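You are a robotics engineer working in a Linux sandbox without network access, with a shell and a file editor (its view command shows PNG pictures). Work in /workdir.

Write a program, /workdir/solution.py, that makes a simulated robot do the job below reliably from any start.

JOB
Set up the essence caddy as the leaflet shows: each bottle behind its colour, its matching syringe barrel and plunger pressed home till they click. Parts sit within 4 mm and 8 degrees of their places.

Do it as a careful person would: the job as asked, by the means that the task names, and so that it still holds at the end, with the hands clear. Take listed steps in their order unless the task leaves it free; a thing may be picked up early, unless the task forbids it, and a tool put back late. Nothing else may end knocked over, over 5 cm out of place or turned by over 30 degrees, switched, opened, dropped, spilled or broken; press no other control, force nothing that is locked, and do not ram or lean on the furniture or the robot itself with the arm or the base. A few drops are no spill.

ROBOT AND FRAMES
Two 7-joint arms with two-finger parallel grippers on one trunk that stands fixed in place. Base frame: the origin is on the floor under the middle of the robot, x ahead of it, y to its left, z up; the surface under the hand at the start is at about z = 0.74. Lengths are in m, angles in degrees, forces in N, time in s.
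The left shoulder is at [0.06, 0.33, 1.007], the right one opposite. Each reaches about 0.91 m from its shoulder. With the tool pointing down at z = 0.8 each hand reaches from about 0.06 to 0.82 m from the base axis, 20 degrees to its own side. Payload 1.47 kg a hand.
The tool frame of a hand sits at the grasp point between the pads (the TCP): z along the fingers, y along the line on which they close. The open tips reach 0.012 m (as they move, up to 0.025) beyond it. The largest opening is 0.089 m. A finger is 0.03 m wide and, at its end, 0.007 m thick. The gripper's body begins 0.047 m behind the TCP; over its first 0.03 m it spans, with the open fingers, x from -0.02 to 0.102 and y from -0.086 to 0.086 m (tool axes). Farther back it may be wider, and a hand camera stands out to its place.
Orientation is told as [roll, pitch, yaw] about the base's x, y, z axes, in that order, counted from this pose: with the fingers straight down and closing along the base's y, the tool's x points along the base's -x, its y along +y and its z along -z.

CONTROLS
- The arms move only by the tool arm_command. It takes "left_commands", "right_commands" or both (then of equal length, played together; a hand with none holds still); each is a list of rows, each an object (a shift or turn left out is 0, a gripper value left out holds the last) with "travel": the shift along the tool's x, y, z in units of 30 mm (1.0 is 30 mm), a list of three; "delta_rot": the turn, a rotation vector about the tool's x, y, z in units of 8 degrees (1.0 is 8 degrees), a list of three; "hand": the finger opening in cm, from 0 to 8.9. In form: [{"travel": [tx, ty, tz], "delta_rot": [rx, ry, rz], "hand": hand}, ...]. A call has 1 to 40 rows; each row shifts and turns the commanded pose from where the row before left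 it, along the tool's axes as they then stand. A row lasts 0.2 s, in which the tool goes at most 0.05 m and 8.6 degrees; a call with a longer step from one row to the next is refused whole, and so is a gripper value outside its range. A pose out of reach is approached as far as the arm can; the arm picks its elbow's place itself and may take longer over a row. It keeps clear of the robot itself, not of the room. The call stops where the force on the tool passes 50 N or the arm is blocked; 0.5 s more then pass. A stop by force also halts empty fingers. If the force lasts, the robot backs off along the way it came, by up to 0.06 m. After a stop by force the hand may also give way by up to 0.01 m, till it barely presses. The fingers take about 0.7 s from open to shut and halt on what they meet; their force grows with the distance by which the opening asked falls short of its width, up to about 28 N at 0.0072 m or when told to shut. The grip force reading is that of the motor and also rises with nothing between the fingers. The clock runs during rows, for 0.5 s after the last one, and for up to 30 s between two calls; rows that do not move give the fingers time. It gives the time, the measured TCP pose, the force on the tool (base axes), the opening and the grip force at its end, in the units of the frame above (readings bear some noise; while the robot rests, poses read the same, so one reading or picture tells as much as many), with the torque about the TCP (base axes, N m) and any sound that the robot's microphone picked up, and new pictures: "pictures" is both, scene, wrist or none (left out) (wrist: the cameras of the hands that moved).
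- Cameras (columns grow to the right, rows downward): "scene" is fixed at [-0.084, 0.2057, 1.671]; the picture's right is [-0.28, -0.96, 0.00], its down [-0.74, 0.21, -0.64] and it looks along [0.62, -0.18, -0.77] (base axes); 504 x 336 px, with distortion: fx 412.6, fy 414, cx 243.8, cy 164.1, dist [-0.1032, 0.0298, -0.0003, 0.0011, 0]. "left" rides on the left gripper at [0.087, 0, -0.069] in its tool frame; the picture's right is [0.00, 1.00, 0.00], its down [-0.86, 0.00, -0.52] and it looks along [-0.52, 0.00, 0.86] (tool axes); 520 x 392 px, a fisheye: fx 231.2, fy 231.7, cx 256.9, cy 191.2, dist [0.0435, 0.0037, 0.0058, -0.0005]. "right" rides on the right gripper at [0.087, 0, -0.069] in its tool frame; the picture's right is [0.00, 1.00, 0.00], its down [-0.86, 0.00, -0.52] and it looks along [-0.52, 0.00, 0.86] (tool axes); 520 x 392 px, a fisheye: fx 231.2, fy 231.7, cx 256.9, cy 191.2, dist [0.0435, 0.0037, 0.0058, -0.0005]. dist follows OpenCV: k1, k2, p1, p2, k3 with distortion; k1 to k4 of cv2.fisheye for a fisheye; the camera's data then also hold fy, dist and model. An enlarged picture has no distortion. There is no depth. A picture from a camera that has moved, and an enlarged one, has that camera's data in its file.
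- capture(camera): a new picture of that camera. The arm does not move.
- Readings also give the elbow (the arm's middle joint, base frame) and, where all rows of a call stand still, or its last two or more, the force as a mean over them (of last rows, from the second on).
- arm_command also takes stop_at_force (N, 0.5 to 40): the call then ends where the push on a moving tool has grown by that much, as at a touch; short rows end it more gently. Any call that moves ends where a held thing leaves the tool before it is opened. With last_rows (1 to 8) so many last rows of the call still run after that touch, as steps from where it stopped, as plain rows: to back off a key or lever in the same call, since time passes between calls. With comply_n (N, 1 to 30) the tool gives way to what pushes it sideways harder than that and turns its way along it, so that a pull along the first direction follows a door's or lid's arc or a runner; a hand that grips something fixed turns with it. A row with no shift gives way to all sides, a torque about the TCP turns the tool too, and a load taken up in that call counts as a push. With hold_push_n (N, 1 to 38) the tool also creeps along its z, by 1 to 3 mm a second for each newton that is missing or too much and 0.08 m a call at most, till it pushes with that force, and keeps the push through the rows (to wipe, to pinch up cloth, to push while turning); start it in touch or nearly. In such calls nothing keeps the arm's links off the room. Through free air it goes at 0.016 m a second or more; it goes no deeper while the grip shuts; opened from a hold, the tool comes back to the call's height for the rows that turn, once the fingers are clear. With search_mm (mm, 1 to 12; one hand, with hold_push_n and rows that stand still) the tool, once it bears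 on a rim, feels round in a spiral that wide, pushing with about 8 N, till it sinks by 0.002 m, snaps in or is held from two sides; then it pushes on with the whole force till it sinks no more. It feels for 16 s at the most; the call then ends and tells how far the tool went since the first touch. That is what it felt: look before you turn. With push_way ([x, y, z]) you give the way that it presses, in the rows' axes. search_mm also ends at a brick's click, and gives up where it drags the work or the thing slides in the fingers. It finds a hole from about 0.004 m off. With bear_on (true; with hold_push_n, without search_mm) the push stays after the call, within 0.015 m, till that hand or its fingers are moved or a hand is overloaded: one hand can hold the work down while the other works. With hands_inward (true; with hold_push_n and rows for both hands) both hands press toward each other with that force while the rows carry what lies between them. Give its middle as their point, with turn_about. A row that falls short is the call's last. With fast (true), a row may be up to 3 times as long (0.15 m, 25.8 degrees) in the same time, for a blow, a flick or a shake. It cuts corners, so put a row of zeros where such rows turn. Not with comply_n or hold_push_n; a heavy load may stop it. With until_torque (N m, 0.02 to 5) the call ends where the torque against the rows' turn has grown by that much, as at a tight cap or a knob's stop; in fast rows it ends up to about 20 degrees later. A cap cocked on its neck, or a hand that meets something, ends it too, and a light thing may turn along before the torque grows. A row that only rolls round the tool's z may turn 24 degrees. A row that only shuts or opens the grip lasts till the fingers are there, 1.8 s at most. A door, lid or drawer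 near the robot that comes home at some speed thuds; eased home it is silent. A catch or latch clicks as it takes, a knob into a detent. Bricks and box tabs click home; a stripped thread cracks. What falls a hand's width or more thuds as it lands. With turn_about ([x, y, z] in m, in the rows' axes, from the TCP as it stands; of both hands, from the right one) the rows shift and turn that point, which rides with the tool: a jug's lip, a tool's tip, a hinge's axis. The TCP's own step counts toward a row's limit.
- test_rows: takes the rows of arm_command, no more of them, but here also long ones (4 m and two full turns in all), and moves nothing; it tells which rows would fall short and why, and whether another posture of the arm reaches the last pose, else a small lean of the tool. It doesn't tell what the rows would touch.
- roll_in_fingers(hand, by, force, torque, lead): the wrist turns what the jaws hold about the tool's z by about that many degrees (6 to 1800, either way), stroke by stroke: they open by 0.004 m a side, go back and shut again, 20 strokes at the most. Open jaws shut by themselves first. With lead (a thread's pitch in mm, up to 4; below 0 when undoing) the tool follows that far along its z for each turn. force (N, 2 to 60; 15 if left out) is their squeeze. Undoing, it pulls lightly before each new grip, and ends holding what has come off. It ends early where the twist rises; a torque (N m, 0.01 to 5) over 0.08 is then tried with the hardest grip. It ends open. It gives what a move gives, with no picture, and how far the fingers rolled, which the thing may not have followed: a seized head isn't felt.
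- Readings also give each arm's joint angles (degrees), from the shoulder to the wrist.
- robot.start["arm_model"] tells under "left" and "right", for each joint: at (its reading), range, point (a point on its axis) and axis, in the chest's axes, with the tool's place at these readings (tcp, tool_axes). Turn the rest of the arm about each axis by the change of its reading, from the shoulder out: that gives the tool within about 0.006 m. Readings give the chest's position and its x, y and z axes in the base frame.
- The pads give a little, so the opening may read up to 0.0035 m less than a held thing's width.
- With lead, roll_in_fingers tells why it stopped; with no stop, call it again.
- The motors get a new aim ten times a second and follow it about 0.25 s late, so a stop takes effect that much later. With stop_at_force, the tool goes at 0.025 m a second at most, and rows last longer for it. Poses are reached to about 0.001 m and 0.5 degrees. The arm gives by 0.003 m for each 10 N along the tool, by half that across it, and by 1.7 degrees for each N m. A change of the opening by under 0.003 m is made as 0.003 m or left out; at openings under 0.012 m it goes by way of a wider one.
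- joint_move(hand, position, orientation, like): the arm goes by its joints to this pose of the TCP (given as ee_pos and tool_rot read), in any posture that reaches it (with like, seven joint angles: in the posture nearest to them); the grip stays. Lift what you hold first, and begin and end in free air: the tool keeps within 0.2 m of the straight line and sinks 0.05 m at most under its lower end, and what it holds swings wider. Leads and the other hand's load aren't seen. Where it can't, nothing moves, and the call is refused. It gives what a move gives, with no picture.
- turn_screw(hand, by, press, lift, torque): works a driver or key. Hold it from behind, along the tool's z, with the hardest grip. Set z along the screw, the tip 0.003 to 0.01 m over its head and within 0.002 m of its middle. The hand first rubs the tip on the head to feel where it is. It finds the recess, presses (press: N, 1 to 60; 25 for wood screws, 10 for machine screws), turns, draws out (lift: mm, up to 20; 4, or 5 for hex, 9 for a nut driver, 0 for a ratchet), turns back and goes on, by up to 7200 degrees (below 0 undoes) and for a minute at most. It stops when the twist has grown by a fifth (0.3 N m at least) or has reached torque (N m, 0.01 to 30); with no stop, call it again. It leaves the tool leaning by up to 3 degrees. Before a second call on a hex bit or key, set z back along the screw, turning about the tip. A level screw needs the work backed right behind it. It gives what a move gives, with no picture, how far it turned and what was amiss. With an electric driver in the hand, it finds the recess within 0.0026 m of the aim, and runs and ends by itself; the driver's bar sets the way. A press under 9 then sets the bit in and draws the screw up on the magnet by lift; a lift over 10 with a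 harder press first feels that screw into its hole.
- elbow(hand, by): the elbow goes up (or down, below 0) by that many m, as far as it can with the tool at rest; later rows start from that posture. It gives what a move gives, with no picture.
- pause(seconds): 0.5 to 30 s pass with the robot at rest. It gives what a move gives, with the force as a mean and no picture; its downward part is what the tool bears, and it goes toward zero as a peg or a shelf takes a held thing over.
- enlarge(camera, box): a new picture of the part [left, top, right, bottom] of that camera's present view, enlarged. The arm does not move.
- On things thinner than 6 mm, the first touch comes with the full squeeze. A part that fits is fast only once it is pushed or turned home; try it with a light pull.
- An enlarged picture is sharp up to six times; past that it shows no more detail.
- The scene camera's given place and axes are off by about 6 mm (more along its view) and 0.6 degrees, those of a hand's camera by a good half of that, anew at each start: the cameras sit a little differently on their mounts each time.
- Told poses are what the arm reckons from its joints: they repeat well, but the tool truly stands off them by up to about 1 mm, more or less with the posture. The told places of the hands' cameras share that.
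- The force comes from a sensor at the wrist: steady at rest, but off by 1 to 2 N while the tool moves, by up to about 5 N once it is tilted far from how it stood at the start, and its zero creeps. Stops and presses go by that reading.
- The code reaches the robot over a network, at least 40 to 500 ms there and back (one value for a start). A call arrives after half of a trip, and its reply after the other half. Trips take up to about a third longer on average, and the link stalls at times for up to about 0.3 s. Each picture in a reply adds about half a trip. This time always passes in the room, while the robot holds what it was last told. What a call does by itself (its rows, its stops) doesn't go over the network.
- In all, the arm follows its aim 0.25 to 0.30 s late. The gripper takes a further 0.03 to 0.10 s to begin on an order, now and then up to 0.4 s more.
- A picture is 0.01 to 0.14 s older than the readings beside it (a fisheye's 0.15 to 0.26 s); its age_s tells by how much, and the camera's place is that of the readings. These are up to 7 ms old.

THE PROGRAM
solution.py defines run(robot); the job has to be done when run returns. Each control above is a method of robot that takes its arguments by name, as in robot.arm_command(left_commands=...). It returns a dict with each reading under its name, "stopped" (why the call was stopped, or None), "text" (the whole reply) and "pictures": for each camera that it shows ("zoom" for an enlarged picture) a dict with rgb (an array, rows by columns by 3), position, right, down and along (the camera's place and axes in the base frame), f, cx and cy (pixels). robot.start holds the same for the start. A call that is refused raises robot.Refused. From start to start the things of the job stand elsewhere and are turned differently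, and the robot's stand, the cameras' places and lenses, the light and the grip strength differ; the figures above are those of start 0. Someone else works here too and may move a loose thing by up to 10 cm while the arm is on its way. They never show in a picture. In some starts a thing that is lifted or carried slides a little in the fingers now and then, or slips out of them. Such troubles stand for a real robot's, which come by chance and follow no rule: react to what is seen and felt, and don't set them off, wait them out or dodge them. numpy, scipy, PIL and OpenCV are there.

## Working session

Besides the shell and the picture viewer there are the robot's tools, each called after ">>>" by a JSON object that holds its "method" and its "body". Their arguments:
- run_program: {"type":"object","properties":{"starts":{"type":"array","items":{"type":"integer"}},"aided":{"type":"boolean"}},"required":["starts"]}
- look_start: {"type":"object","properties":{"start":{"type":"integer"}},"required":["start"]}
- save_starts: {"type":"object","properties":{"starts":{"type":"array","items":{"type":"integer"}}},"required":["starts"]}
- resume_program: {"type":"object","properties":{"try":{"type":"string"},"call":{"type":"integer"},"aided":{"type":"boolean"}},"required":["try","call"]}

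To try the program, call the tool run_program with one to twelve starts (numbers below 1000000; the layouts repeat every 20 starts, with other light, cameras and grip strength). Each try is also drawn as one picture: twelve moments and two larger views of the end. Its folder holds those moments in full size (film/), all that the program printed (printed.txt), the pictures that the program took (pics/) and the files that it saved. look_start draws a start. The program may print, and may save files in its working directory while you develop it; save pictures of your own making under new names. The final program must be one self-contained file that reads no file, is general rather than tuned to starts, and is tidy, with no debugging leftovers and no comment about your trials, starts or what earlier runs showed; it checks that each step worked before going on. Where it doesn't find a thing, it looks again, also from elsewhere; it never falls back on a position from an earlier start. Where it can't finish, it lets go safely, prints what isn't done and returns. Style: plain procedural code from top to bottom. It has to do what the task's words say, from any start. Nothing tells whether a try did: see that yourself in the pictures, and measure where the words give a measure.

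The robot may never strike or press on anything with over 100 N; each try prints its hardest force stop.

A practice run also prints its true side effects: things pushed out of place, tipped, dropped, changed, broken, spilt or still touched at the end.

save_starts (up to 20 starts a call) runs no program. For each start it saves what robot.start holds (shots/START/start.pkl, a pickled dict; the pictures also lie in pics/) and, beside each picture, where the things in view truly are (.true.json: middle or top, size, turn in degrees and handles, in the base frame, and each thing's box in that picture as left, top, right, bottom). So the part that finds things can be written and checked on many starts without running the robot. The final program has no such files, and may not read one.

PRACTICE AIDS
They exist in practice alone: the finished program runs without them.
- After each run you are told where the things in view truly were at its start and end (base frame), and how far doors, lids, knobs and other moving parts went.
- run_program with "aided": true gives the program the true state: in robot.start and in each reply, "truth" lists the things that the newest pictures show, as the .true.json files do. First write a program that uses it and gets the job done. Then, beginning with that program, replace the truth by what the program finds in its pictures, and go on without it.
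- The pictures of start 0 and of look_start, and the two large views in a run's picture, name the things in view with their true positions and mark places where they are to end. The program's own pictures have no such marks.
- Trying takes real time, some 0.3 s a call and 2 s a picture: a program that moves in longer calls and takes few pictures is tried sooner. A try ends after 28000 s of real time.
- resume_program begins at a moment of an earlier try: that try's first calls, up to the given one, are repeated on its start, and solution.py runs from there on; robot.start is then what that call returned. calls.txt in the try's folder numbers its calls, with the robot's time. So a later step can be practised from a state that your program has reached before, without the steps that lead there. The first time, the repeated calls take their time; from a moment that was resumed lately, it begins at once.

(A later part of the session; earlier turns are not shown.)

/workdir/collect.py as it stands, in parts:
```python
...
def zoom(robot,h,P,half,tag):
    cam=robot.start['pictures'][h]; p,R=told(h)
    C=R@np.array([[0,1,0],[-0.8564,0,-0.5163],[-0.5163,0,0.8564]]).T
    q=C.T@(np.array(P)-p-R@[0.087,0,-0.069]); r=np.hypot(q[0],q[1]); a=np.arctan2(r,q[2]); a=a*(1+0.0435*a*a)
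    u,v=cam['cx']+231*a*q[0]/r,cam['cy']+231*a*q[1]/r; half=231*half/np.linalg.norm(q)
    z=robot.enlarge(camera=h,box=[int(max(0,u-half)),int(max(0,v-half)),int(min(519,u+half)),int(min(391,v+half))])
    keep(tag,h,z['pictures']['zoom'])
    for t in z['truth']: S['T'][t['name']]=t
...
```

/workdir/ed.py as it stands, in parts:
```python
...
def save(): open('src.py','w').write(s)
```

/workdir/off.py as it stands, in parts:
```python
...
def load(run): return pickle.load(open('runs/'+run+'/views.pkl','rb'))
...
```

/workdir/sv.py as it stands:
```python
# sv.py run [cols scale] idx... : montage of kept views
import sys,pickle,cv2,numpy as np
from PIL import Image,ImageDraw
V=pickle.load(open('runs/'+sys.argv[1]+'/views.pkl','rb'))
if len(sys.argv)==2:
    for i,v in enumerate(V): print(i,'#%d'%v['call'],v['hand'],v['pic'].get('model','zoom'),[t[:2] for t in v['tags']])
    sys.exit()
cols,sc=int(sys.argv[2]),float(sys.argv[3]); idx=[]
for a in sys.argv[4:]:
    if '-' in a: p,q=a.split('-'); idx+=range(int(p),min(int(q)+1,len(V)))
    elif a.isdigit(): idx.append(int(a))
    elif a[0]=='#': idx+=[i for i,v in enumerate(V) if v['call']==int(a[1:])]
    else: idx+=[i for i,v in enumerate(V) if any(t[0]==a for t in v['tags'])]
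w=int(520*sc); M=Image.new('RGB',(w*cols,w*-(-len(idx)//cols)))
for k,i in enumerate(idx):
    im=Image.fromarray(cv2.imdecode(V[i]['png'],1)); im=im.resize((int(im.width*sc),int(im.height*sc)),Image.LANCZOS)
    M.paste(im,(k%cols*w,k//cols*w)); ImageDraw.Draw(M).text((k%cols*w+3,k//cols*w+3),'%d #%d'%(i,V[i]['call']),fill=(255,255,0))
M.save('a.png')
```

```bash
cd /workdir; cat runs/021_start55/log.txt | cut -c1-200; ls runs/021_start55/pics | grep png | tail -12 | tr '\n' ' '; python3 - <<'EOF'
from PIL import Image
import glob
f=sorted(glob.glob('/workdir/runs/021_start55/pics/*zoom.png'))[-3:]
M=Image.new('RGB',(1500,520))
for i,x in enumerate(f): M.paste(Image.open(x).resize((500,500)),(500*i,0))
M.save('/workdir/a.png')
EOF
```

```text
286_zoom.png 293_zoom.png 294_right.png 295_right.png 296_right.png 297_right.png 298_right.png 299_right.png 300_right.png 301_zoom.png 306_scene.png 307_zoom.png cat: runs/021_start55/log.txt: No such file or directory
```

View /workdir/a.png

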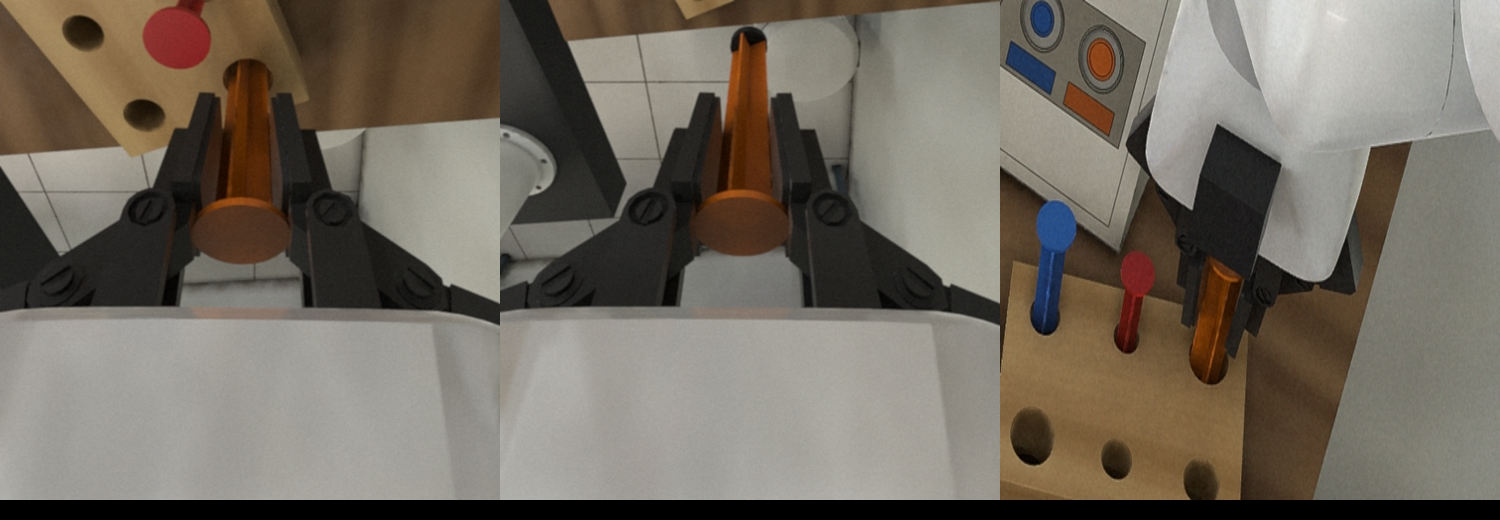

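```bash
cd /workdir; python3 - <<'EOF'
import pickle
V=pickle.load(open('runs/020_start53/views.pkl','rb'))
print(V[-1]['truth']['red syringe plunger']); print([(i,v['call']) for i,v in enumerate(V) if 335<v['call']<356])
s=pickle.load(open('shots/1/start.pkl','rb'))
for h in ('left','right'): print([j['range'] for j in s['arm_model'][h]['joints']] if 'joints' in s['arm_model'][h] else s['arm_model'][h].keys())
EOF
python3 sv.py 020_start53 3 0.8 '#341' '#344' '#346'
```

```text
{'name': 'red syringe plunger', 'centre': [0.463, -0.184, 0.785], 'size': [0.018, 0.018, 0.078], 'yaw': -71.0, 'tilt': 90, 'foot_top_z': [0.774, 0.796]}
[(64, 340), (65, 342), (66, 344), (67, 346), (68, 348), (69, 350), (70, 352), (71, 354)]
dict_keys(['at', 'range', 'point', 'axis', 'slides', 'tcp', 'tool_axes'])
dict_keys(['at', 'range', 'point', 'axis', 'slides', 'tcp', 'tool_axes'])
```

View /workdir/a.png

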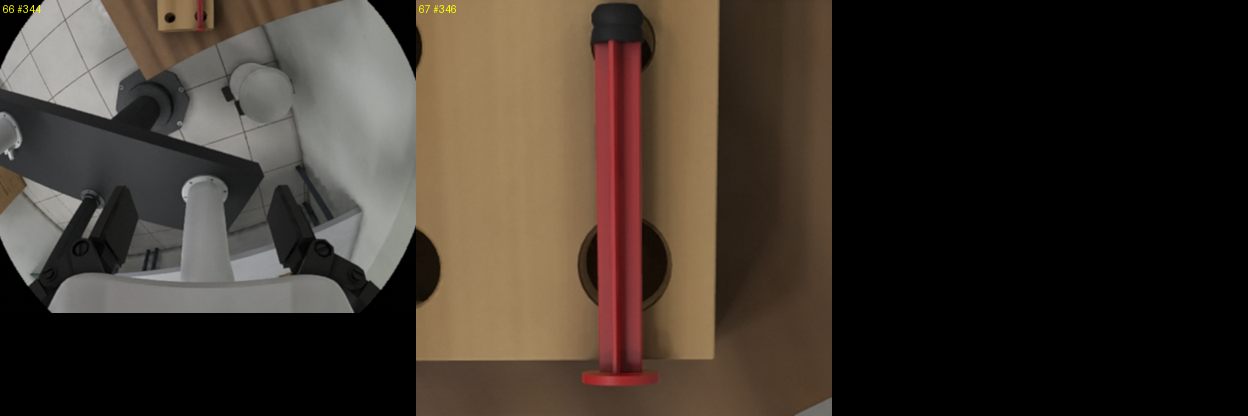

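```bash
cd /workdir && ls && wc -l src.py devtail.py && cat build.sh && sed -n 1,330p src.py
```

```text
a.png
build.sh
cal_cam.pkl
cal_tool.pkl
chk.py
col.py
collect.py
data.py
devtail.py
e.py
e1.py
ed.py
exp.sh
hs.sh
layouts.pkl
lib0.py
lib1.py
m_left.png
m_right.png
m_scene0.png
m_scene1.png
mm.py
mont.py
mont2.py
off.py
pics
rect.py
runs
shots
showlog.py
sl.sh
solution.py
src.py
src_v1.py
start0
sv.py
t_b.py
t_c.py
t_cal.py
t_col.py
t_h.py
t_p.py
t_r.py
t_s.py
t_spot.py
truths.txt
v1.png
v2.png
vis.py
  950 src.py
   62 devtail.py
 1012 total
#!/bin/bash
# build.sh dev|final
cd /workdir
if [ "$1" = final ]; then grep -v '# DEV$' src.py > solution.py; else cat src.py devtail.py > solution.py; fi
python3 -c "import ast;ast.parse(open('solution.py').read())" && wc -l solution.py
"""Sets up the essence caddy: bottles into their wells, then the barrels, then the plungers."""
from itertools import permutations

import cv2
import numpy as np
from scipy.optimize import least_squares
from scipy.sparse.csgraph import dijkstra
from scipy.spatial.transform import Rotation

# ---- The kit (m). A part is (kind, colour); where it stands is told by the middle of its top.
UP = np.array([0.0, 0.0, 1.0])
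TABLE = 0.74
COLOURS = ("orange", "blue", "red")
CADDY_TOP = TABLE + 0.030
CADDY_HALF = (0.1135, 0.0445)
LABEL_HALF = (0.0277, 0.0092)
LABEL_Y, WELL_Y, WELL_RADIUS = -0.030, 0.011, 0.0226
SLOT_X = {"red": -0.072, "blue": 0.0, "orange": 0.072}
BODY_RADIUS = 0.0225
TOP_RADIUS = {"bottle": {"red": 0.0135, "blue": 0.0135, "orange": 0.0135},
              "barrel": {"red": 0.012, "blue": 0.0135, "orange": 0.0159},
              "plunger": {"red": 0.009, "blue": 0.0105, "orange": 0.0129}}
LENGTH = {"bottle": {"red": 0.088, "blue": 0.088, "orange": 0.088},
          "barrel": {"red": 0.072, "blue": 0.088, "orange": 0.100},
          "plunger": {"red": 0.078, "blue": 0.094, "orange": 0.106}}
BORE = {"red": 0.006, "blue": 0.0075, "orange": 0.0099}
STORED_FOOT = {"bottle": TABLE, "barrel": TABLE + 0.006, "plunger": TABLE + 0.006}
HOME_FOOT = {"bottle": TABLE + 0.008, "barrel": TABLE + 0.086, "plunger": TABLE + 0.099}

# ---- The robot. A hand's angles are (heading, lean, tilt) in degrees; at 0, 0, 0 the fingers
# point down with the camera on the far side, and a tilt swings the fingers away from the robot.
SIDE = {"left": 1, "right": -1}
HAND_FOR = {"bottle": "left", "barrel": "right", "plunger": "right"}
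CAMERA_AT = np.array([0.087, 0.0, -0.0695])
CAMERA_AXES = np.array([[0, 1, 0], [-0.8564, 0, -0.5163], [-0.5163, 0, 0.8564]]).T
FINGER_TIP = 0.025
GRIP_DEPTH = {"bottle": 0.038, "barrel": 0.0, "plunger": 0.0}
BEST_TILT = {"bottle": 0, "barrel": 15, "plunger": 15}
HIGH = 1.08

known = {}


def ramp(x, low, high):
    return np.clip((x - low) / (high - low), 0, 1)


def unit(v):
    return v / (np.linalg.norm(v, axis=-1, keepdims=True) + 1e-12)


def turn(yaw):
    return Rotation.from_euler("z", yaw).as_matrix()


def size(part):
    kind, colour = part
    return TOP_RADIUS[kind][colour], LENGTH[kind][colour]


def girth(part):
    return 2 * (BODY_RADIUS if part[0] == "bottle" else size(part)[0])


def circle(count):
    angles = np.arange(count) * 2 * np.pi / count
    return np.c_[np.cos(angles), np.sin(angles), np.zeros(count)]


def caddy_point(x, y, z):
    caddy = known["caddy"]
    return turn(caddy[2]) @ [x, y, z] + [*caddy[:2], 0]


def caddy_corners():
    return [caddy_point(x * CADDY_HALF[0], y * CADDY_HALF[1], CADDY_TOP) for x in (-1, 1) for y in (-1, 1)]


def caddy_ways():
    """The level directions along the caddy to the robot's left, and across it toward the leaflet."""
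    across = turn(known["caddy"][2])[:, 1]
    away = across * np.sign(across[:2] @ known["caddy"][:2])
    return np.cross(UP, away), away


def home_top(part):
    return caddy_point(SLOT_X[part[1]], WELL_Y, HOME_FOOT[part[0]] + size(part)[1])


# ---------------------------------------------------------------- moving

def tool_axes(angles):
    heading, lean, tilt = angles
    return Rotation.from_euler("ZXY", [heading, lean, -tilt], degrees=True).as_matrix() * [1, -1, -1]


def tool_pose(hand):
    reply = known["reply"]
    axes = Rotation.from_euler("xyz", reply[hand + "_tool_rot"], degrees=True).as_matrix() * [-1, 1, -1]
    return np.array(reply[hand + "_ee_pos"]), axes


def angles_of(axes, heading_near):
    heading, lean, tilt = Rotation.from_matrix(axes * [1, -1, -1]).as_euler("ZXY", degrees=True)
    return np.array([heading_near + (heading - heading_near + 180) % 360 - 180, lean, -tilt])


def hand_angles(hand):
    known["heading"][hand] = (angles := angles_of(tool_pose(hand)[1], known["heading"][hand]))[0]
    return angles


def play(robot, hand, rows, touch=None):
    """Plays rows on one arm, with `touch` (N) only till it meets something; tells whether all of them ran."""
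    options = {"stop_at_force": touch} if touch else {}
    for first in range(0, len(rows), 40):
        reply = known["reply"] = robot.arm_command(**{hand + "_commands": rows[first:first + 40]}, **options)
        known["clicked"] |= "snap" in str(reply.get("heard"))
        if reply["stopped"]:
            return False
    return True


def go(robot, hand, place, angles, within=0.0007, touch=None):
    """Moves in a straight line and corrects what is left; tells whether it got there."""
    for _ in range(3):
        here, axes = tool_pose(hand)
        start = hand_angles(hand)
        way, swing = place - here, np.array(angles) - start
        if np.linalg.norm(way) < within and np.abs(swing).max() < 700 * within:
            return True
        count = int(max(np.linalg.norm(way) / (0.01 if touch else 0.04), np.abs(swing).sum() / 8, 1)) + 1
        rows = []
        for i in range(1, count + 1):
            after = tool_axes(start + swing * i / count)
            rows.append({"travel": (axes.T @ way / count / 0.03).tolist(),
                         "delta_rot": (Rotation.from_matrix(axes.T @ after).as_rotvec(degrees=True) / 8).tolist()})
            axes = after
        done = play(robot, hand, rows + [{}], touch)
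        known["heading"][hand] = angles[0] if done else start[0] + swing[0] / 2
        if not done:
            return False
    return np.linalg.norm(place - tool_pose(hand)[0]) < within + 0.002


def slide(robot, hand, legs, touch=None):
    """Shifts the hand by (way, step) legs from where it was last sent; tells whether it went all the way."""
    axes = tool_pose(hand)[1]
    rows = []
    for way, step in legs:
        count = int(np.linalg.norm(way) / step) + 1
        rows += [{"travel": (axes.T @ way / count / 0.03).tolist()}] * count
    return play(robot, hand, rows + [{}], touch)


def set_fingers(robot, hand, opening):
    play(robot, hand, [{"hand": 100 * opening}, {}])
    return known["reply"][hand + "_grip_width"]


def safe_level(start, end, hang):
    """The height at which the hand, with so much hanging under it, clears all that stands along the way."""
    way = (end - start)[:2]
    level = TABLE + 0.115
    for top, _ in known["parts"].values():
        along = np.clip((top - start)[:2] @ way / (way @ way + 1e-9), 0, 1)
        if np.linalg.norm((top - start)[:2] - along * way) < 0.11:
            level = max(level, top[2])
    return level + hang + 0.015


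def travel(robot, hand, place, angles, hang=0.03):
    """Up, across and down."""
    here = tool_pose(hand)[0]
    level = safe_level(here, place, hang)
    if here[2] < level - 0.005 and not go(robot, hand, np.r_[here[:2], level], hand_angles(hand), 0.01):
        return False
    if place[2] < level - 0.005 and not go(robot, hand, np.r_[place[:2], level], angles, 0.01):
        return False
    return go(robot, hand, place, angles, 0.004)


def park(robot, hand):
    travel(robot, hand, np.array([0.40, 0.38 * SIDE[hand], HIGH]), (0, 0, 10))
    set_fingers(robot, hand, 0.089)


def way_round(start, end, others):
    """The cost and the corners of a level way for a bottle, round the others and over the table; or (1, None)."""
    left, away = caddy_ways()
    posts = others + [caddy_point(0, 0, 0) + x * left + 0.12 * away for x in np.linspace(-0.2, 0.2, 9)]
    nodes = np.vstack([start, end] + [post + 0.073 * circle(12) for post in posts])[:, :2]
    legs = nodes[None] - nodes[:, None]
    table = np.array([start, *others, *caddy_corners()])[:, :2] @ circle(24)[:, :2].T
    outside = ramp((nodes @ circle(24)[:, :2].T - table.max(axis=0)).max(axis=1), 0.02, 0.04)
    costs = np.linalg.norm(legs, axis=-1) + 0.005 + 0.3 * (outside + outside[:, None])
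    for post in posts:
        offsets = post[:2] - nodes[:, None]
        along = np.clip((offsets * legs).sum(axis=-1) / ((legs ** 2).sum(axis=-1) + 1e-12), 0, 1)
        room = min(0.068, np.linalg.norm(offsets[:2], axis=-1).min() - 0.003)
        costs[np.linalg.norm(offsets - along[..., None] * legs, axis=-1) < room] = 0
    total, following = dijkstra(costs, indices=1, return_predecessors=True)
    if total[0] > 1:
        return 1, None
    corners = [following[0]]
    while corners[-1] != 1:
        corners.append(following[corners[-1]])
    return total[0], [np.r_[nodes[corner], end[2]] for corner in corners]


def cost_of_order(bottles):
    """What the ways to the wells cost in all, when the bottles go in that order."""
    tops, total = dict(known["seen"]), 0
    for part in bottles:
        total += way_round(tops.pop(part), home_top(part), list(tops.values()))[0]
        tops[part] = home_top(part)
    return total


# ---------------------------------------------------------------- choosing how to hold the hand

def shoulder(hand):
    return np.array([0.06, 0.33 * SIDE[hand], 1.007])


def bearing(hand, place):
    way = place[:2] - shoulder(hand)[:2]
    return np.degrees(np.arctan2(way[1], way[0]))


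def reach_slack(hand, place, axes):
    """How far the wrist stays from being stretched out or folded up."""
    flange = place - 0.247 * axes[:, 2] - shoulder(hand)
    wrist = flange - 0.076 * unit(flange - (flange @ axes[:, 2]) * axes[:, 2])
    return min(0.645 - np.linalg.norm(wrist), np.linalg.norm(wrist) - 0.18, np.linalg.norm(wrist[:2]) - 0.14)


def hand_outline(opening):
    """Points on the outside of the fingers, knuckles, camera and body, in the tool frame."""
    fingers = [(x, side * (opening / 2 + out), z) for x in (-0.015, 0, 0.015) for side in (-1, 1)
               for out, z in ((0.007, 0.025), (0.014, 0.008), (0.026, -0.02), (0.036, -0.035), (0.045, -0.05))]
    camera = [(x, y, -0.047) for x in (-0.02, 0.02, 0.06, 0.102) for y in (-0.035, 0, 0.035)]
    body = [(-0.045, y, z) for y in (-0.03, 0, 0.03) for z in (-0.08, -0.11, -0.14)]
    return np.array(fingers + camera + body)


def crowding(place, axes, opening, ignored):
    """A cost that grows as the hand comes near things; 100 or more where it would touch one."""
    points = place + hand_outline(opening) @ axes.T
    offsets = points - caddy_point(0, 0, TABLE)
    local = offsets @ turn(known["caddy"][2])
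    gaps = [offsets[:, 2], (np.abs(local) - [*CADDY_HALF, CADDY_TOP - TABLE]).max(axis=1)]
    for part, (top, axis) in known["parts"].items():
        if part not in ignored:
            along = (points - top) @ axis
            aside = np.linalg.norm(points - top - along[:, None] * axis, axis=1) - girth(part) / 2
            gaps.append(np.max([aside, along, -along - size(part)[1]], axis=0))
    gaps = np.min(gaps, axis=1)
    leaflet = np.maximum(0.06 + offsets[:, 2] / 2 - offsets @ caddy_ways()[1], np.abs(local[:, 0]) - 0.26).min()
    return (np.maximum(0.016 - gaps, 0) ** 2).sum() / 0.005 ** 2 + 100 * (gaps < 0.002).sum() + 4 * ramp(-leaflet, -0.02, 0.03)


def grip_place(part, top, axis, axes):
    """Where the hand stands, turned like that, to hold a part."""
    return top - GRIP_DEPTH[part[0]] * axis - 0.004 * axes[:, 2]


def under_camera(top, axes, height):
    """Where the hand stands, at that height, when its camera is right above a place."""
    back = max((axes @ CAMERA_AT) @ (out := unit(axes[:, 0] * [1, 1, 0])), 0.04)
    return np.r_[(top - back * out)[:2], height]


def best_heading(part, top, tilt, high, ignored):
    """The cheapest heading for holding an upright part at a place with that tilt: (cost, heading)."""
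    hand, options = HAND_FOR[part[0]], []
    for off in range(-130, 131, 10):
        heading = bearing(hand, top) + off
        axes = tool_axes((heading, 0, tilt))
        place = grip_place(part, top, UP, axes)
        slack = min(reach_slack(hand, spot, axes) for spot in (place, np.r_[place[:2], high], under_camera(top, axes, high)))
        cost = (off / 60) ** 2 + (max(0.04 - slack, 0) / 0.015) ** 2 + 100 * (slack < 0)
        options.append((cost + crowding(place, axes, girth(part) + 0.014, ignored), heading))
    return min(options)


def choose_hold(part):
    """Hand angles for taking a part and for putting it in; they share a tilt, so that it stays upright."""
    top, goal = known["parts"][part][0], home_top(part)
    slot = [other for other in known["placed"] if other[1] == part[1]] + [part]
    high = safe_level(top, goal, size(part)[1] - GRIP_DEPTH[part[0]])
    options = []
    for tilt in range(0, 61, 5):
        take = best_heading(part, top, tilt, high, [part])
        put = best_heading(part, goal, tilt, max(high, goal[2] + 0.07), slot)
        options.append((take[0] + put[0] + ((tilt - BEST_TILT[part[0]]) / 10) ** 2, (take[1], 0, tilt), (put[1], 0, tilt)))
    note("plan", part, "cost %.1f" % min(options)[0], np.round(min(options)[1:]).tolist())  # DEV
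    return np.array(min(options)[1:])


# ---------------------------------------------------------------- pictures

def colour_maps(rgb, white):
    """For each pixel: how red, blue, orange and colourless it is (0 to 1), and its log brightness."""
    rgb = cv2.GaussianBlur(rgb.astype(np.float32), (0, 0), 0.7) * (white.mean() / white).astype(np.float32)
    log = np.log(rgb + 5)
    u, v = log[..., 0] - log[..., 1], log[..., 2] - log[..., 1]
    return {"red": ramp(u - np.abs(v - 0.04), 0.2, 0.6),
            "blue": ramp(np.minimum(-u, v), 0.08, 0.32),
            "orange": ramp(u, 0.27, 0.47) * ramp(-v / np.maximum(u, 0.1), 0.35, 0.65),
            "plain": 1 - ramp(np.hypot(u, v), 0.10, 0.24),
            "light": np.log(rgb.min(axis=2) + 10)}


def seat_camera(view, mount):
    """Places the view's camera from its tool pose and the mount's error (shift, turn)."""
    place, axes = view["tool"]
    view["at"] = place + axes @ (CAMERA_AT + mount[:3])
    view["axes"] = axes @ CAMERA_AXES @ Rotation.from_rotvec(mount[3:]).as_matrix()


def make_view(hand, picture):
    view = {"tool": tool_pose(hand), "fisheye": picture.get("dist"), "middle": (picture["cx"], picture["cy"]),
            "focal": (picture["f"], picture.get("fy", picture["f"])),
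            "maps": colour_maps(picture["rgb"], known["white"][hand])}
    seat_camera(view, known["mount"][hand])
    keep(view, hand, picture)  # DEV
    return view
```

```bash
cd /workdir && sed -n 330,660p src.py
```

```text
def project(view, points):
    q = (points - view["at"]) @ view["axes"]
    if view["fisheye"] is None:
        scale = 1 / np.maximum(q[..., 2], 1e-6)
    else:
        off = np.maximum(np.hypot(q[..., 0], q[..., 1]), 1e-9)
        angle = np.minimum(np.arctan2(off, q[..., 2]), 1.5)
        scale = angle * (1 + sum(k * angle ** (2 * i + 2) for i, k in enumerate(view["fisheye"]))) / off
    return q[..., :2] * scale[..., None] * view["focal"] + view["middle"]


def look(robot, hand):
    return make_view(hand, robot.capture(camera=hand)["pictures"][hand])


def look_closely(robot, hand, points, margin):
    """An enlarged picture of some points and so much round them."""
    lens = known["lens"][hand]
    lens["tool"] = tool_pose(hand)
    seat_camera(lens, known["mount"][hand])
    pixels = project(lens, np.array(points))
    rim = lens["focal"][0] * margin / np.linalg.norm(np.array(points) - lens["at"], axis=1, keepdims=True)
    low, high = (pixels - rim).min(axis=0), (pixels + rim).max(axis=0)
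    rows, columns = lens["maps"]["light"].shape
    half = np.clip((high - low).max() / 2, 30, rows / 2 - 1)
    middle = np.clip((low + high) / 2, half, np.array([columns, rows]) - 1 - half)
    box = [int(v) for v in (*(middle - half), *(middle + half))]
    return make_view(hand, robot.enlarge(camera=hand, box=box)["pictures"]["zoom"])


def sample(view, name, points):
    """A map's values at rows of points in the room; nan outside the picture."""
    pixels = np.clip(project(view, points), -1e4, 1e4).astype(np.float32)
    return cv2.remap(view["maps"][name], pixels[..., 0], pixels[..., 1], cv2.INTER_LINEAR, borderValue=np.nan)


# ---------------------------------------------------------------- spotting things

def plane_grid(middle, half, step):
    xs, ys = (np.arange(-h, h + step / 2, step) for h in half)
    return np.stack(np.meshgrid(xs, ys, [0.0], indexing="ij"), axis=-1)[:, :, 0] + middle


def flatten(view, name, grid):
    return np.nan_to_num(sample(view, name, grid))


def ring_mean(image, inner, outer, step):
    cells = int(outer / step) + 1
    radius = np.hypot(*np.mgrid[-cells:cells + 1, -cells:cells + 1]) * step
    kernel = ((radius >= inner) & (radius <= outer)).astype(np.float32)
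    return cv2.filter2D(image, -1, kernel / kernel.sum())


def top_score(view, part, grid, step):
    """How much each place of a level grid looks like the top of that part."""
    (kind, colour), radius = part, size(part)[0]
    if kind == "bottle":
        light = flatten(view, "light", grid)
        hole = ramp(ring_mean(light, 0.007, 0.011, step) - ring_mean(light, 0, 0.003, step), 0, 1.0)
        plain = flatten(view, "plain", grid)
        white = ring_mean(plain * ramp(light, 4.0, 4.5), 0.007, 0.013, step)
        return np.sqrt(hole) * white ** 2 * ring_mean(plain, 0, 0.007, step)
    tint = flatten(view, colour, grid)
    alone = 1 - ring_mean(tint, radius + 0.002, radius + 0.005, step)
    if kind == "barrel":
        hollow = 1 - ring_mean(tint, 0, BORE[colour] - 0.002, step)
        return ring_mean(tint, BORE[colour] + 0.001, radius - 0.001, step) ** 2 * alone * hollow
    return ring_mean(tint, 0, radius - 0.001, step) ** 2 * ring_mean(tint, 0, 0.004, step) * alone ** 2


def band_score(views, caps, colour, grid):
    """How much of that colour shows where a bottle's band would be, in the views that see its side."""
    total, weights = 0, 0.05
    for view, cap in zip(views, caps):
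        sight = unit(view["at"] - grid) * [1, 1, 0]
        toward = unit(sight)
        across = np.cross(UP, toward)
        middle = grid - 0.05 * UP
        band = np.mean([flatten(view, colour, middle + BODY_RADIUS * (np.cos(a) * toward + np.sin(a) * across))
                        for a in (-0.7, 0, 0.7)], axis=0)
        paper = np.minimum(*[flatten(view, "plain", middle + side * across) for side in (-0.033, 0.033)])
        weight = cv2.dilate(cap, np.ones((3, 3))) * ramp(np.linalg.norm(sight, axis=-1), 0.15, 0.5)
        total, weights = total + weight * band * (1 - 0.9 * paper), weights + weight
    return total / weights


def agree(scores):
    """What one view alone shows counts a little, what a second confirms counts in full."""
    ranked = np.sort([cv2.dilate(s.astype(np.float32), np.ones((3, 3))) for s in scores], axis=0)
    return np.sqrt(ranked[-1] * (0.15 * ranked[-1] + 0.85 * ranked[-2])) + 0.05 * np.mean(scores, axis=0)


def spot_standing(views, part, middle):
    """The likeliest (score, top, axis) of a part, if it stands."""
    step = 0.002
    grid = plane_grid([*middle[:2], STORED_FOOT[part[0]] + size(part)[1]], (0.36, 0.36), step)
    tops = [top_score(view, part, grid, step).clip(0) for view in views]
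    score = agree(tops) * ((grid - caddy_point(0, 0, 0)) @ caddy_ways()[1] < 0.22)
    if part[0] == "bottle":
        score = score * np.sqrt(band_score(views, tops, part[1], grid))
    found = []
    while len(found) < 3 and score.max() > 0.15:
        found.append((score.max(), grid[np.unravel_index(score.argmax(), score.shape)], UP))
        note("spot", part, "%.2f" % score.max(), versus(part, found[-1][1]))  # DEV
        score[np.linalg.norm(grid - found[-1][1], axis=-1) < 0.025] = 0
    return found


def spot_caddy(view):
    """The caddy's likeliest (x, y, yaw), by its labels and wells, or None."""
    step = 0.004
    grid = plane_grid([0.55, 0.0, CADDY_TOP], (0.42, 0.5), step)
    flat = {name: cv2.blur(flatten(view, name, grid), (3, 3)) for name in view["maps"]}
    best, caddy = 0.03, None
    for yaw in np.radians(np.arange(0, 360, 4)):
        def at(name, x, y):
            return np.roll(flat[name], -np.round(turn(yaw)[:2, :2] @ [x, y] / step).astype(int), axis=(0, 1))
        marble = (at("light", -0.036, WELL_Y) + at("light", 0.036, WELL_Y)) / 2
        score = at("plain", -0.036, WELL_Y) + at("plain", 0.036, WELL_Y)
        for colour, x in SLOT_X.items():
            score = score * (0.1 + sum(at(colour, x + dx, LABEL_Y) for dx in (-0.02, 0, 0.02)) / 3)
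            if ("bottle", colour) not in known["placed"]:
                score = score * (0.3 + 0.7 * ramp(marble - at("light", x, WELL_Y), 0.3, 1.1))
        if score.max() > best:
            best, caddy = score.max(), np.r_[grid[np.unravel_index(score.argmax(), score.shape)][:2], yaw]
    note("spot caddy %.2f" % best, caddy)  # DEV
    return caddy


# ---------------------------------------------------------------- measuring things

def find_edges(view, name, sign, points, normals, reach):
    """Rays (camera axes) to where a map falls most steeply near the points, and which are clear edges."""
    steps = np.linspace(-reach, reach, 41)
    profile = sign * sample(view, name, points[:, None] + steps[:, None] * normals[:, None])
    drop = np.nan_to_num(profile[:, :-4] - profile[:, 4:])
    peak = drop.max(axis=1)
    near = np.abs(np.arange(drop.shape[1]) - drop.argmax(axis=1)[:, None]) <= 4
    weight = np.maximum(drop - peak[:, None] / 2, 0) * near + 1e-9
    offset = weight @ steps[2:-2] / weight.sum(axis=1)
    return (points + offset[:, None] * normals - view["at"]) @ view["axes"], peak > 0.12


def meet_plane(view, rays, point, normal):
    rays = rays @ view["axes"].T
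    return view["at"] + rays * (((point - view["at"]) @ normal) / (rays @ normal))[:, None]


def caddy_edges():
    """The edges on the caddy's top, in its own frame: (map, sign, points, normals)."""
    def rectangle(middle, half, counts):
        pairs = [(np.roll([side * half[axis], t * half[1 - axis]], axis) + middle, np.roll([side, 0], axis))
                 for axis in (0, 1) for side in (-1, 1) for t in np.linspace(-0.85, 0.85, counts[1 - axis])]
        return np.pad(np.array(pairs), ((0, 0), (0, 0), (0, 1))).transpose(1, 0, 2)
    edges = [("light", 1, *rectangle((0, 0), CADDY_HALF, (24, 12)))]
    for colour, x in SLOT_X.items():
        edges.append((colour, 1, *rectangle((x, LABEL_Y), LABEL_HALF, (10, 4))))
        if ("bottle", colour) not in known["placed"]:
            edges.append(("light", -1, [x, WELL_Y, 0] + WELL_RADIUS * circle(24), circle(24)))
    return edges


def fit_caddy(views, caddy, mount, mount_doubt):
    """Fits the caddy's (x, y, yaw) and the camera's mount to the edges; also tells the share that fits."""
    values = np.r_[caddy, mount]
    edges = caddy_edges()
    for reach in (0.008, 0.004, 0.002):
        seen = []
        for view in views:
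            seat_camera(view, values[3:])
            for name, sign, points, normals in edges:
                axes = turn(values[2])
                rays, clear = find_edges(view, name, sign, [*values[:2], CADDY_TOP] + points @ axes.T, normals @ axes.T, reach)
                seen.append((view, rays[clear], points[clear], normals[clear]))

        def misfit(v):
            middle, axes = np.r_[v[:2], CADDY_TOP], turn(v[2])
            for view in views:
                seat_camera(view, v[3:])
            gaps = [(((meet_plane(view, rays, middle, UP) - middle) @ axes - points) * normals).sum(axis=1)
                    for view, rays, points, normals in seen]
            return np.concatenate(gaps) / 0.0003

        def softened(v):
            gaps = misfit(v)
            return np.r_[np.sign(gaps) * np.sqrt(np.log1p(gaps ** 2)), (v[3:] - mount) / mount_doubt / [1, 1, 1, 2, 2, 2]]

        values = least_squares(softened, values, x_scale=1e-3, max_nfev=40).x
    share = (np.abs(misfit(values)) < 2.5).sum() / (len(views) * sum(len(edge[2]) for edge in edges))
    note("caddy", len(views), "share %.2f" % share, versus_caddy(values), np.round(values[3:] * 1000, 1))  # DEV
    return values[:3], values[3:], share


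def part_rings(part, whole):
    """A part's round edges: (map, sign, radius, depth on the camera's side, depth on the far side)."""
    (kind, colour), (radius, length) = part, size(part)
    if kind == "bottle":
        if whole:
            return [("light", 1, radius, None, 0.001), (colour, -1, BODY_RADIUS, 0.038, None),
                    (colour, 1, BODY_RADIUS, 0.063, None)]
        return [("light", -1, 0.0032, 0.004, 0.004)]
    rings = [(colour, 1, radius, 0.002, 0.0)]
    if kind == "barrel":
        rings.append((colour, -1, BORE[colour], 0.0, 0.002))
        return rings + [(colour, 1, BORE[colour] + 0.002, 0.020, None)] * whole
    return rings + [("light", -1, BORE[colour] - 0.0005, length, None)] * whole


def fit_part(view, part, top, axis, whole, reaches=(0.002, 0.001)):
    """Fits a part's top to its round edges, with `whole` its axis too; also tells the share that fits."""
    frame = Rotation.align_vectors([axis], [UP])[0].as_matrix()
    doubt = np.array([0.05, 0.05, 0.005, 0.1, 0.1] if whole else [0.05, 0.05, 1e-5, 1e-5, 1e-5])

    def pose(v):
        return top + v[:3], frame @ Rotation.from_rotvec([v[3], v[4], 0]).as_matrix()

    values = np.zeros(5)
    for reach in reaches:
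        middle, axes = pose(values)
        outward = circle(72) @ axes.T
        seen, expected = [], 0
        for name, sign, radius, near_depth, far_depth in part_rings(part, whole):
            facing = outward @ (view["at"] - middle) - radius
            for depth, chosen in ((near_depth, facing > 0), (far_depth, facing <= 0)):
                if depth is None:
                    continue
                points = middle - depth * axes[:, 2] + radius * outward
                if depth > 0.01:
                    crossing = meet_plane(view, (points - view["at"]) @ view["axes"], middle, axes[:, 2])
                    chosen = chosen & (np.linalg.norm(crossing - middle, axis=1) > size(part)[0] + 0.001)
                rays, clear = find_edges(view, name, sign, points, outward, reach)
                seen.append((rays[chosen & clear], depth, radius))
                expected += chosen.sum()

        def misfit(v):
            middle, axes = pose(v)
            centres = [middle - depth * axes[:, 2] for _, depth, _ in seen]
            return np.concatenate([np.linalg.norm(meet_plane(view, rays, centre, axes[:, 2]) - centre, axis=1) - radius
                                   for (rays, _, radius), centre in zip(seen, centres)]) / 0.00025

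        def softened(v):
            gaps = misfit(v)
            return np.r_[np.sign(gaps) * np.sqrt(np.log1p(gaps ** 2)), v / doubt]

        values = least_squares(softened, values, x_scale=1e-3, max_nfev=40).x
    middle, axes = pose(values)
    return middle, axes[:, 2], (np.abs(misfit(values)) < 2).sum() / max(expected, 1)


def spot_top(view, part, guess, slack):
    """The top of an upright part within `slack` of a guess, roughly; None if it isn't there."""
    step = 0.0005
    grid = plane_grid(guess, [slack + size(part)[0] + 0.005] * 2, step)
    score = top_score(view, part, grid, step) * (np.linalg.norm(grid - guess, axis=-1) < slack)
    note("spot top", part, "score %.2f" % score.max(), versus(part, grid[np.unravel_index(score.argmax(), score.shape)]))  # DEV
    tag(view, "top", part, guess)  # DEV
    return grid[np.unravel_index(score.argmax(), score.shape)] if score.max() > 0.3 else None


def measure_top(robot, hand, part, guess, slack=0.015):
    """The top of an upright part near a guess, from a close look straight down; None if it isn't there."""
    view = look_closely(robot, hand, [guess], slack + size(part)[0] + 0.006)
    top = spot_top(view, part, guess, slack)
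    if top is None:
        return None
    top, _, share = fit_part(view, part, top, UP, False)
    note("top", part, "share %.2f" % share, versus(part, top))  # DEV
    return top if share > 0.5 else None


def measure_held(robot, hand, part, grip):
    """Looks at the part in the fingers; gives its top and its axis in the tool frame."""
    place, axes = tool_pose(hand)
    top, axis = place + axes @ grip[0], axes @ grip[1]
    view = look_closely(robot, hand, [top, top - size(part)[1] * axis], 0.025)
    note("held", part, versus(part, top, axis))  # DEV
    tag(view, "held", part, top, axis)  # DEV
    return grip


# ---------------------------------------------------------------- finding things

def view_from_above(robot, hand, place, height, off=0):
    """Brings the camera above a place, or as near as it gets, with the hand turned about `off` from the arm's line."""
    options = []
    for tilt in range(0, 51, 10):
        for swing in range(-120, 121, 15):
            angles = (bearing(hand, place) + swing, 0, tilt)
            axes = tool_axes(angles)
            for short in (0, -0.06, 0.06, 0.12, 0.2, 0.3):
                spot = under_camera(place - short * unit((place - shoulder(hand)) * [1, 1, 0]), axes, height)
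                strain = max(0.04 - reach_slack(hand, spot, axes), 0) / 0.012
                cost = ((swing - off) / 30) ** 2 + ((tilt - 12) / 15) ** 2 + strain ** 2 + abs(short) / 0.005
                options.append((cost, angles, tuple(spot)))
    _, angles, spot = min(options)
    return travel(robot, hand, np.array(spot), angles)


def measure_caddy(robot, hand):
    """Brings the caddy's place up to date from a close look; tells whether it is there."""
    view, mount = look_closely(robot, hand, caddy_corners(), 0.015), known["mount"][hand]
    caddy, _, share = fit_caddy([view], known["caddy"], mount, 1e-6 if mount.any() else 0.001)
    if share < 0.6 - 0.07 * min(len(known["placed"]), 3):
        return False
    known["caddy"] = caddy
    known["parts"].update({part: (home_top(part), UP) for part in known["placed"]})
    return True


def find_caddy(robot, hand):
    """Looks for the caddy from one place after another; tells whether it was found."""
    before = known["caddy"]
    for x, y, tilt in ((0.44, 0.06, 15), (0.46, 0.06, 40), (0.34, 0.0, 5), (0.45, -0.1, 20), (0.42, 0.25, 25), (0.5, -0.05, 45)):
        travel(robot, hand, np.array([x, y * SIDE[hand], HIGH]), (0, 0, tilt))
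        known["caddy"] = spot_caddy(look(robot, hand))
        if known["caddy"] is not None and measure_caddy(robot, hand):
            return True
    known["caddy"] = before
    return False


def check_caddy(robot, hand):
    view_from_above(robot, hand, caddy_point(0, 0, CADDY_TOP), 0.98)
    return measure_caddy(robot, hand) or find_caddy(robot, hand)


def calibrate(robot, hand):
    """Finds how the hand's camera sits on its mount, from three views of the caddy."""
    views = []
```

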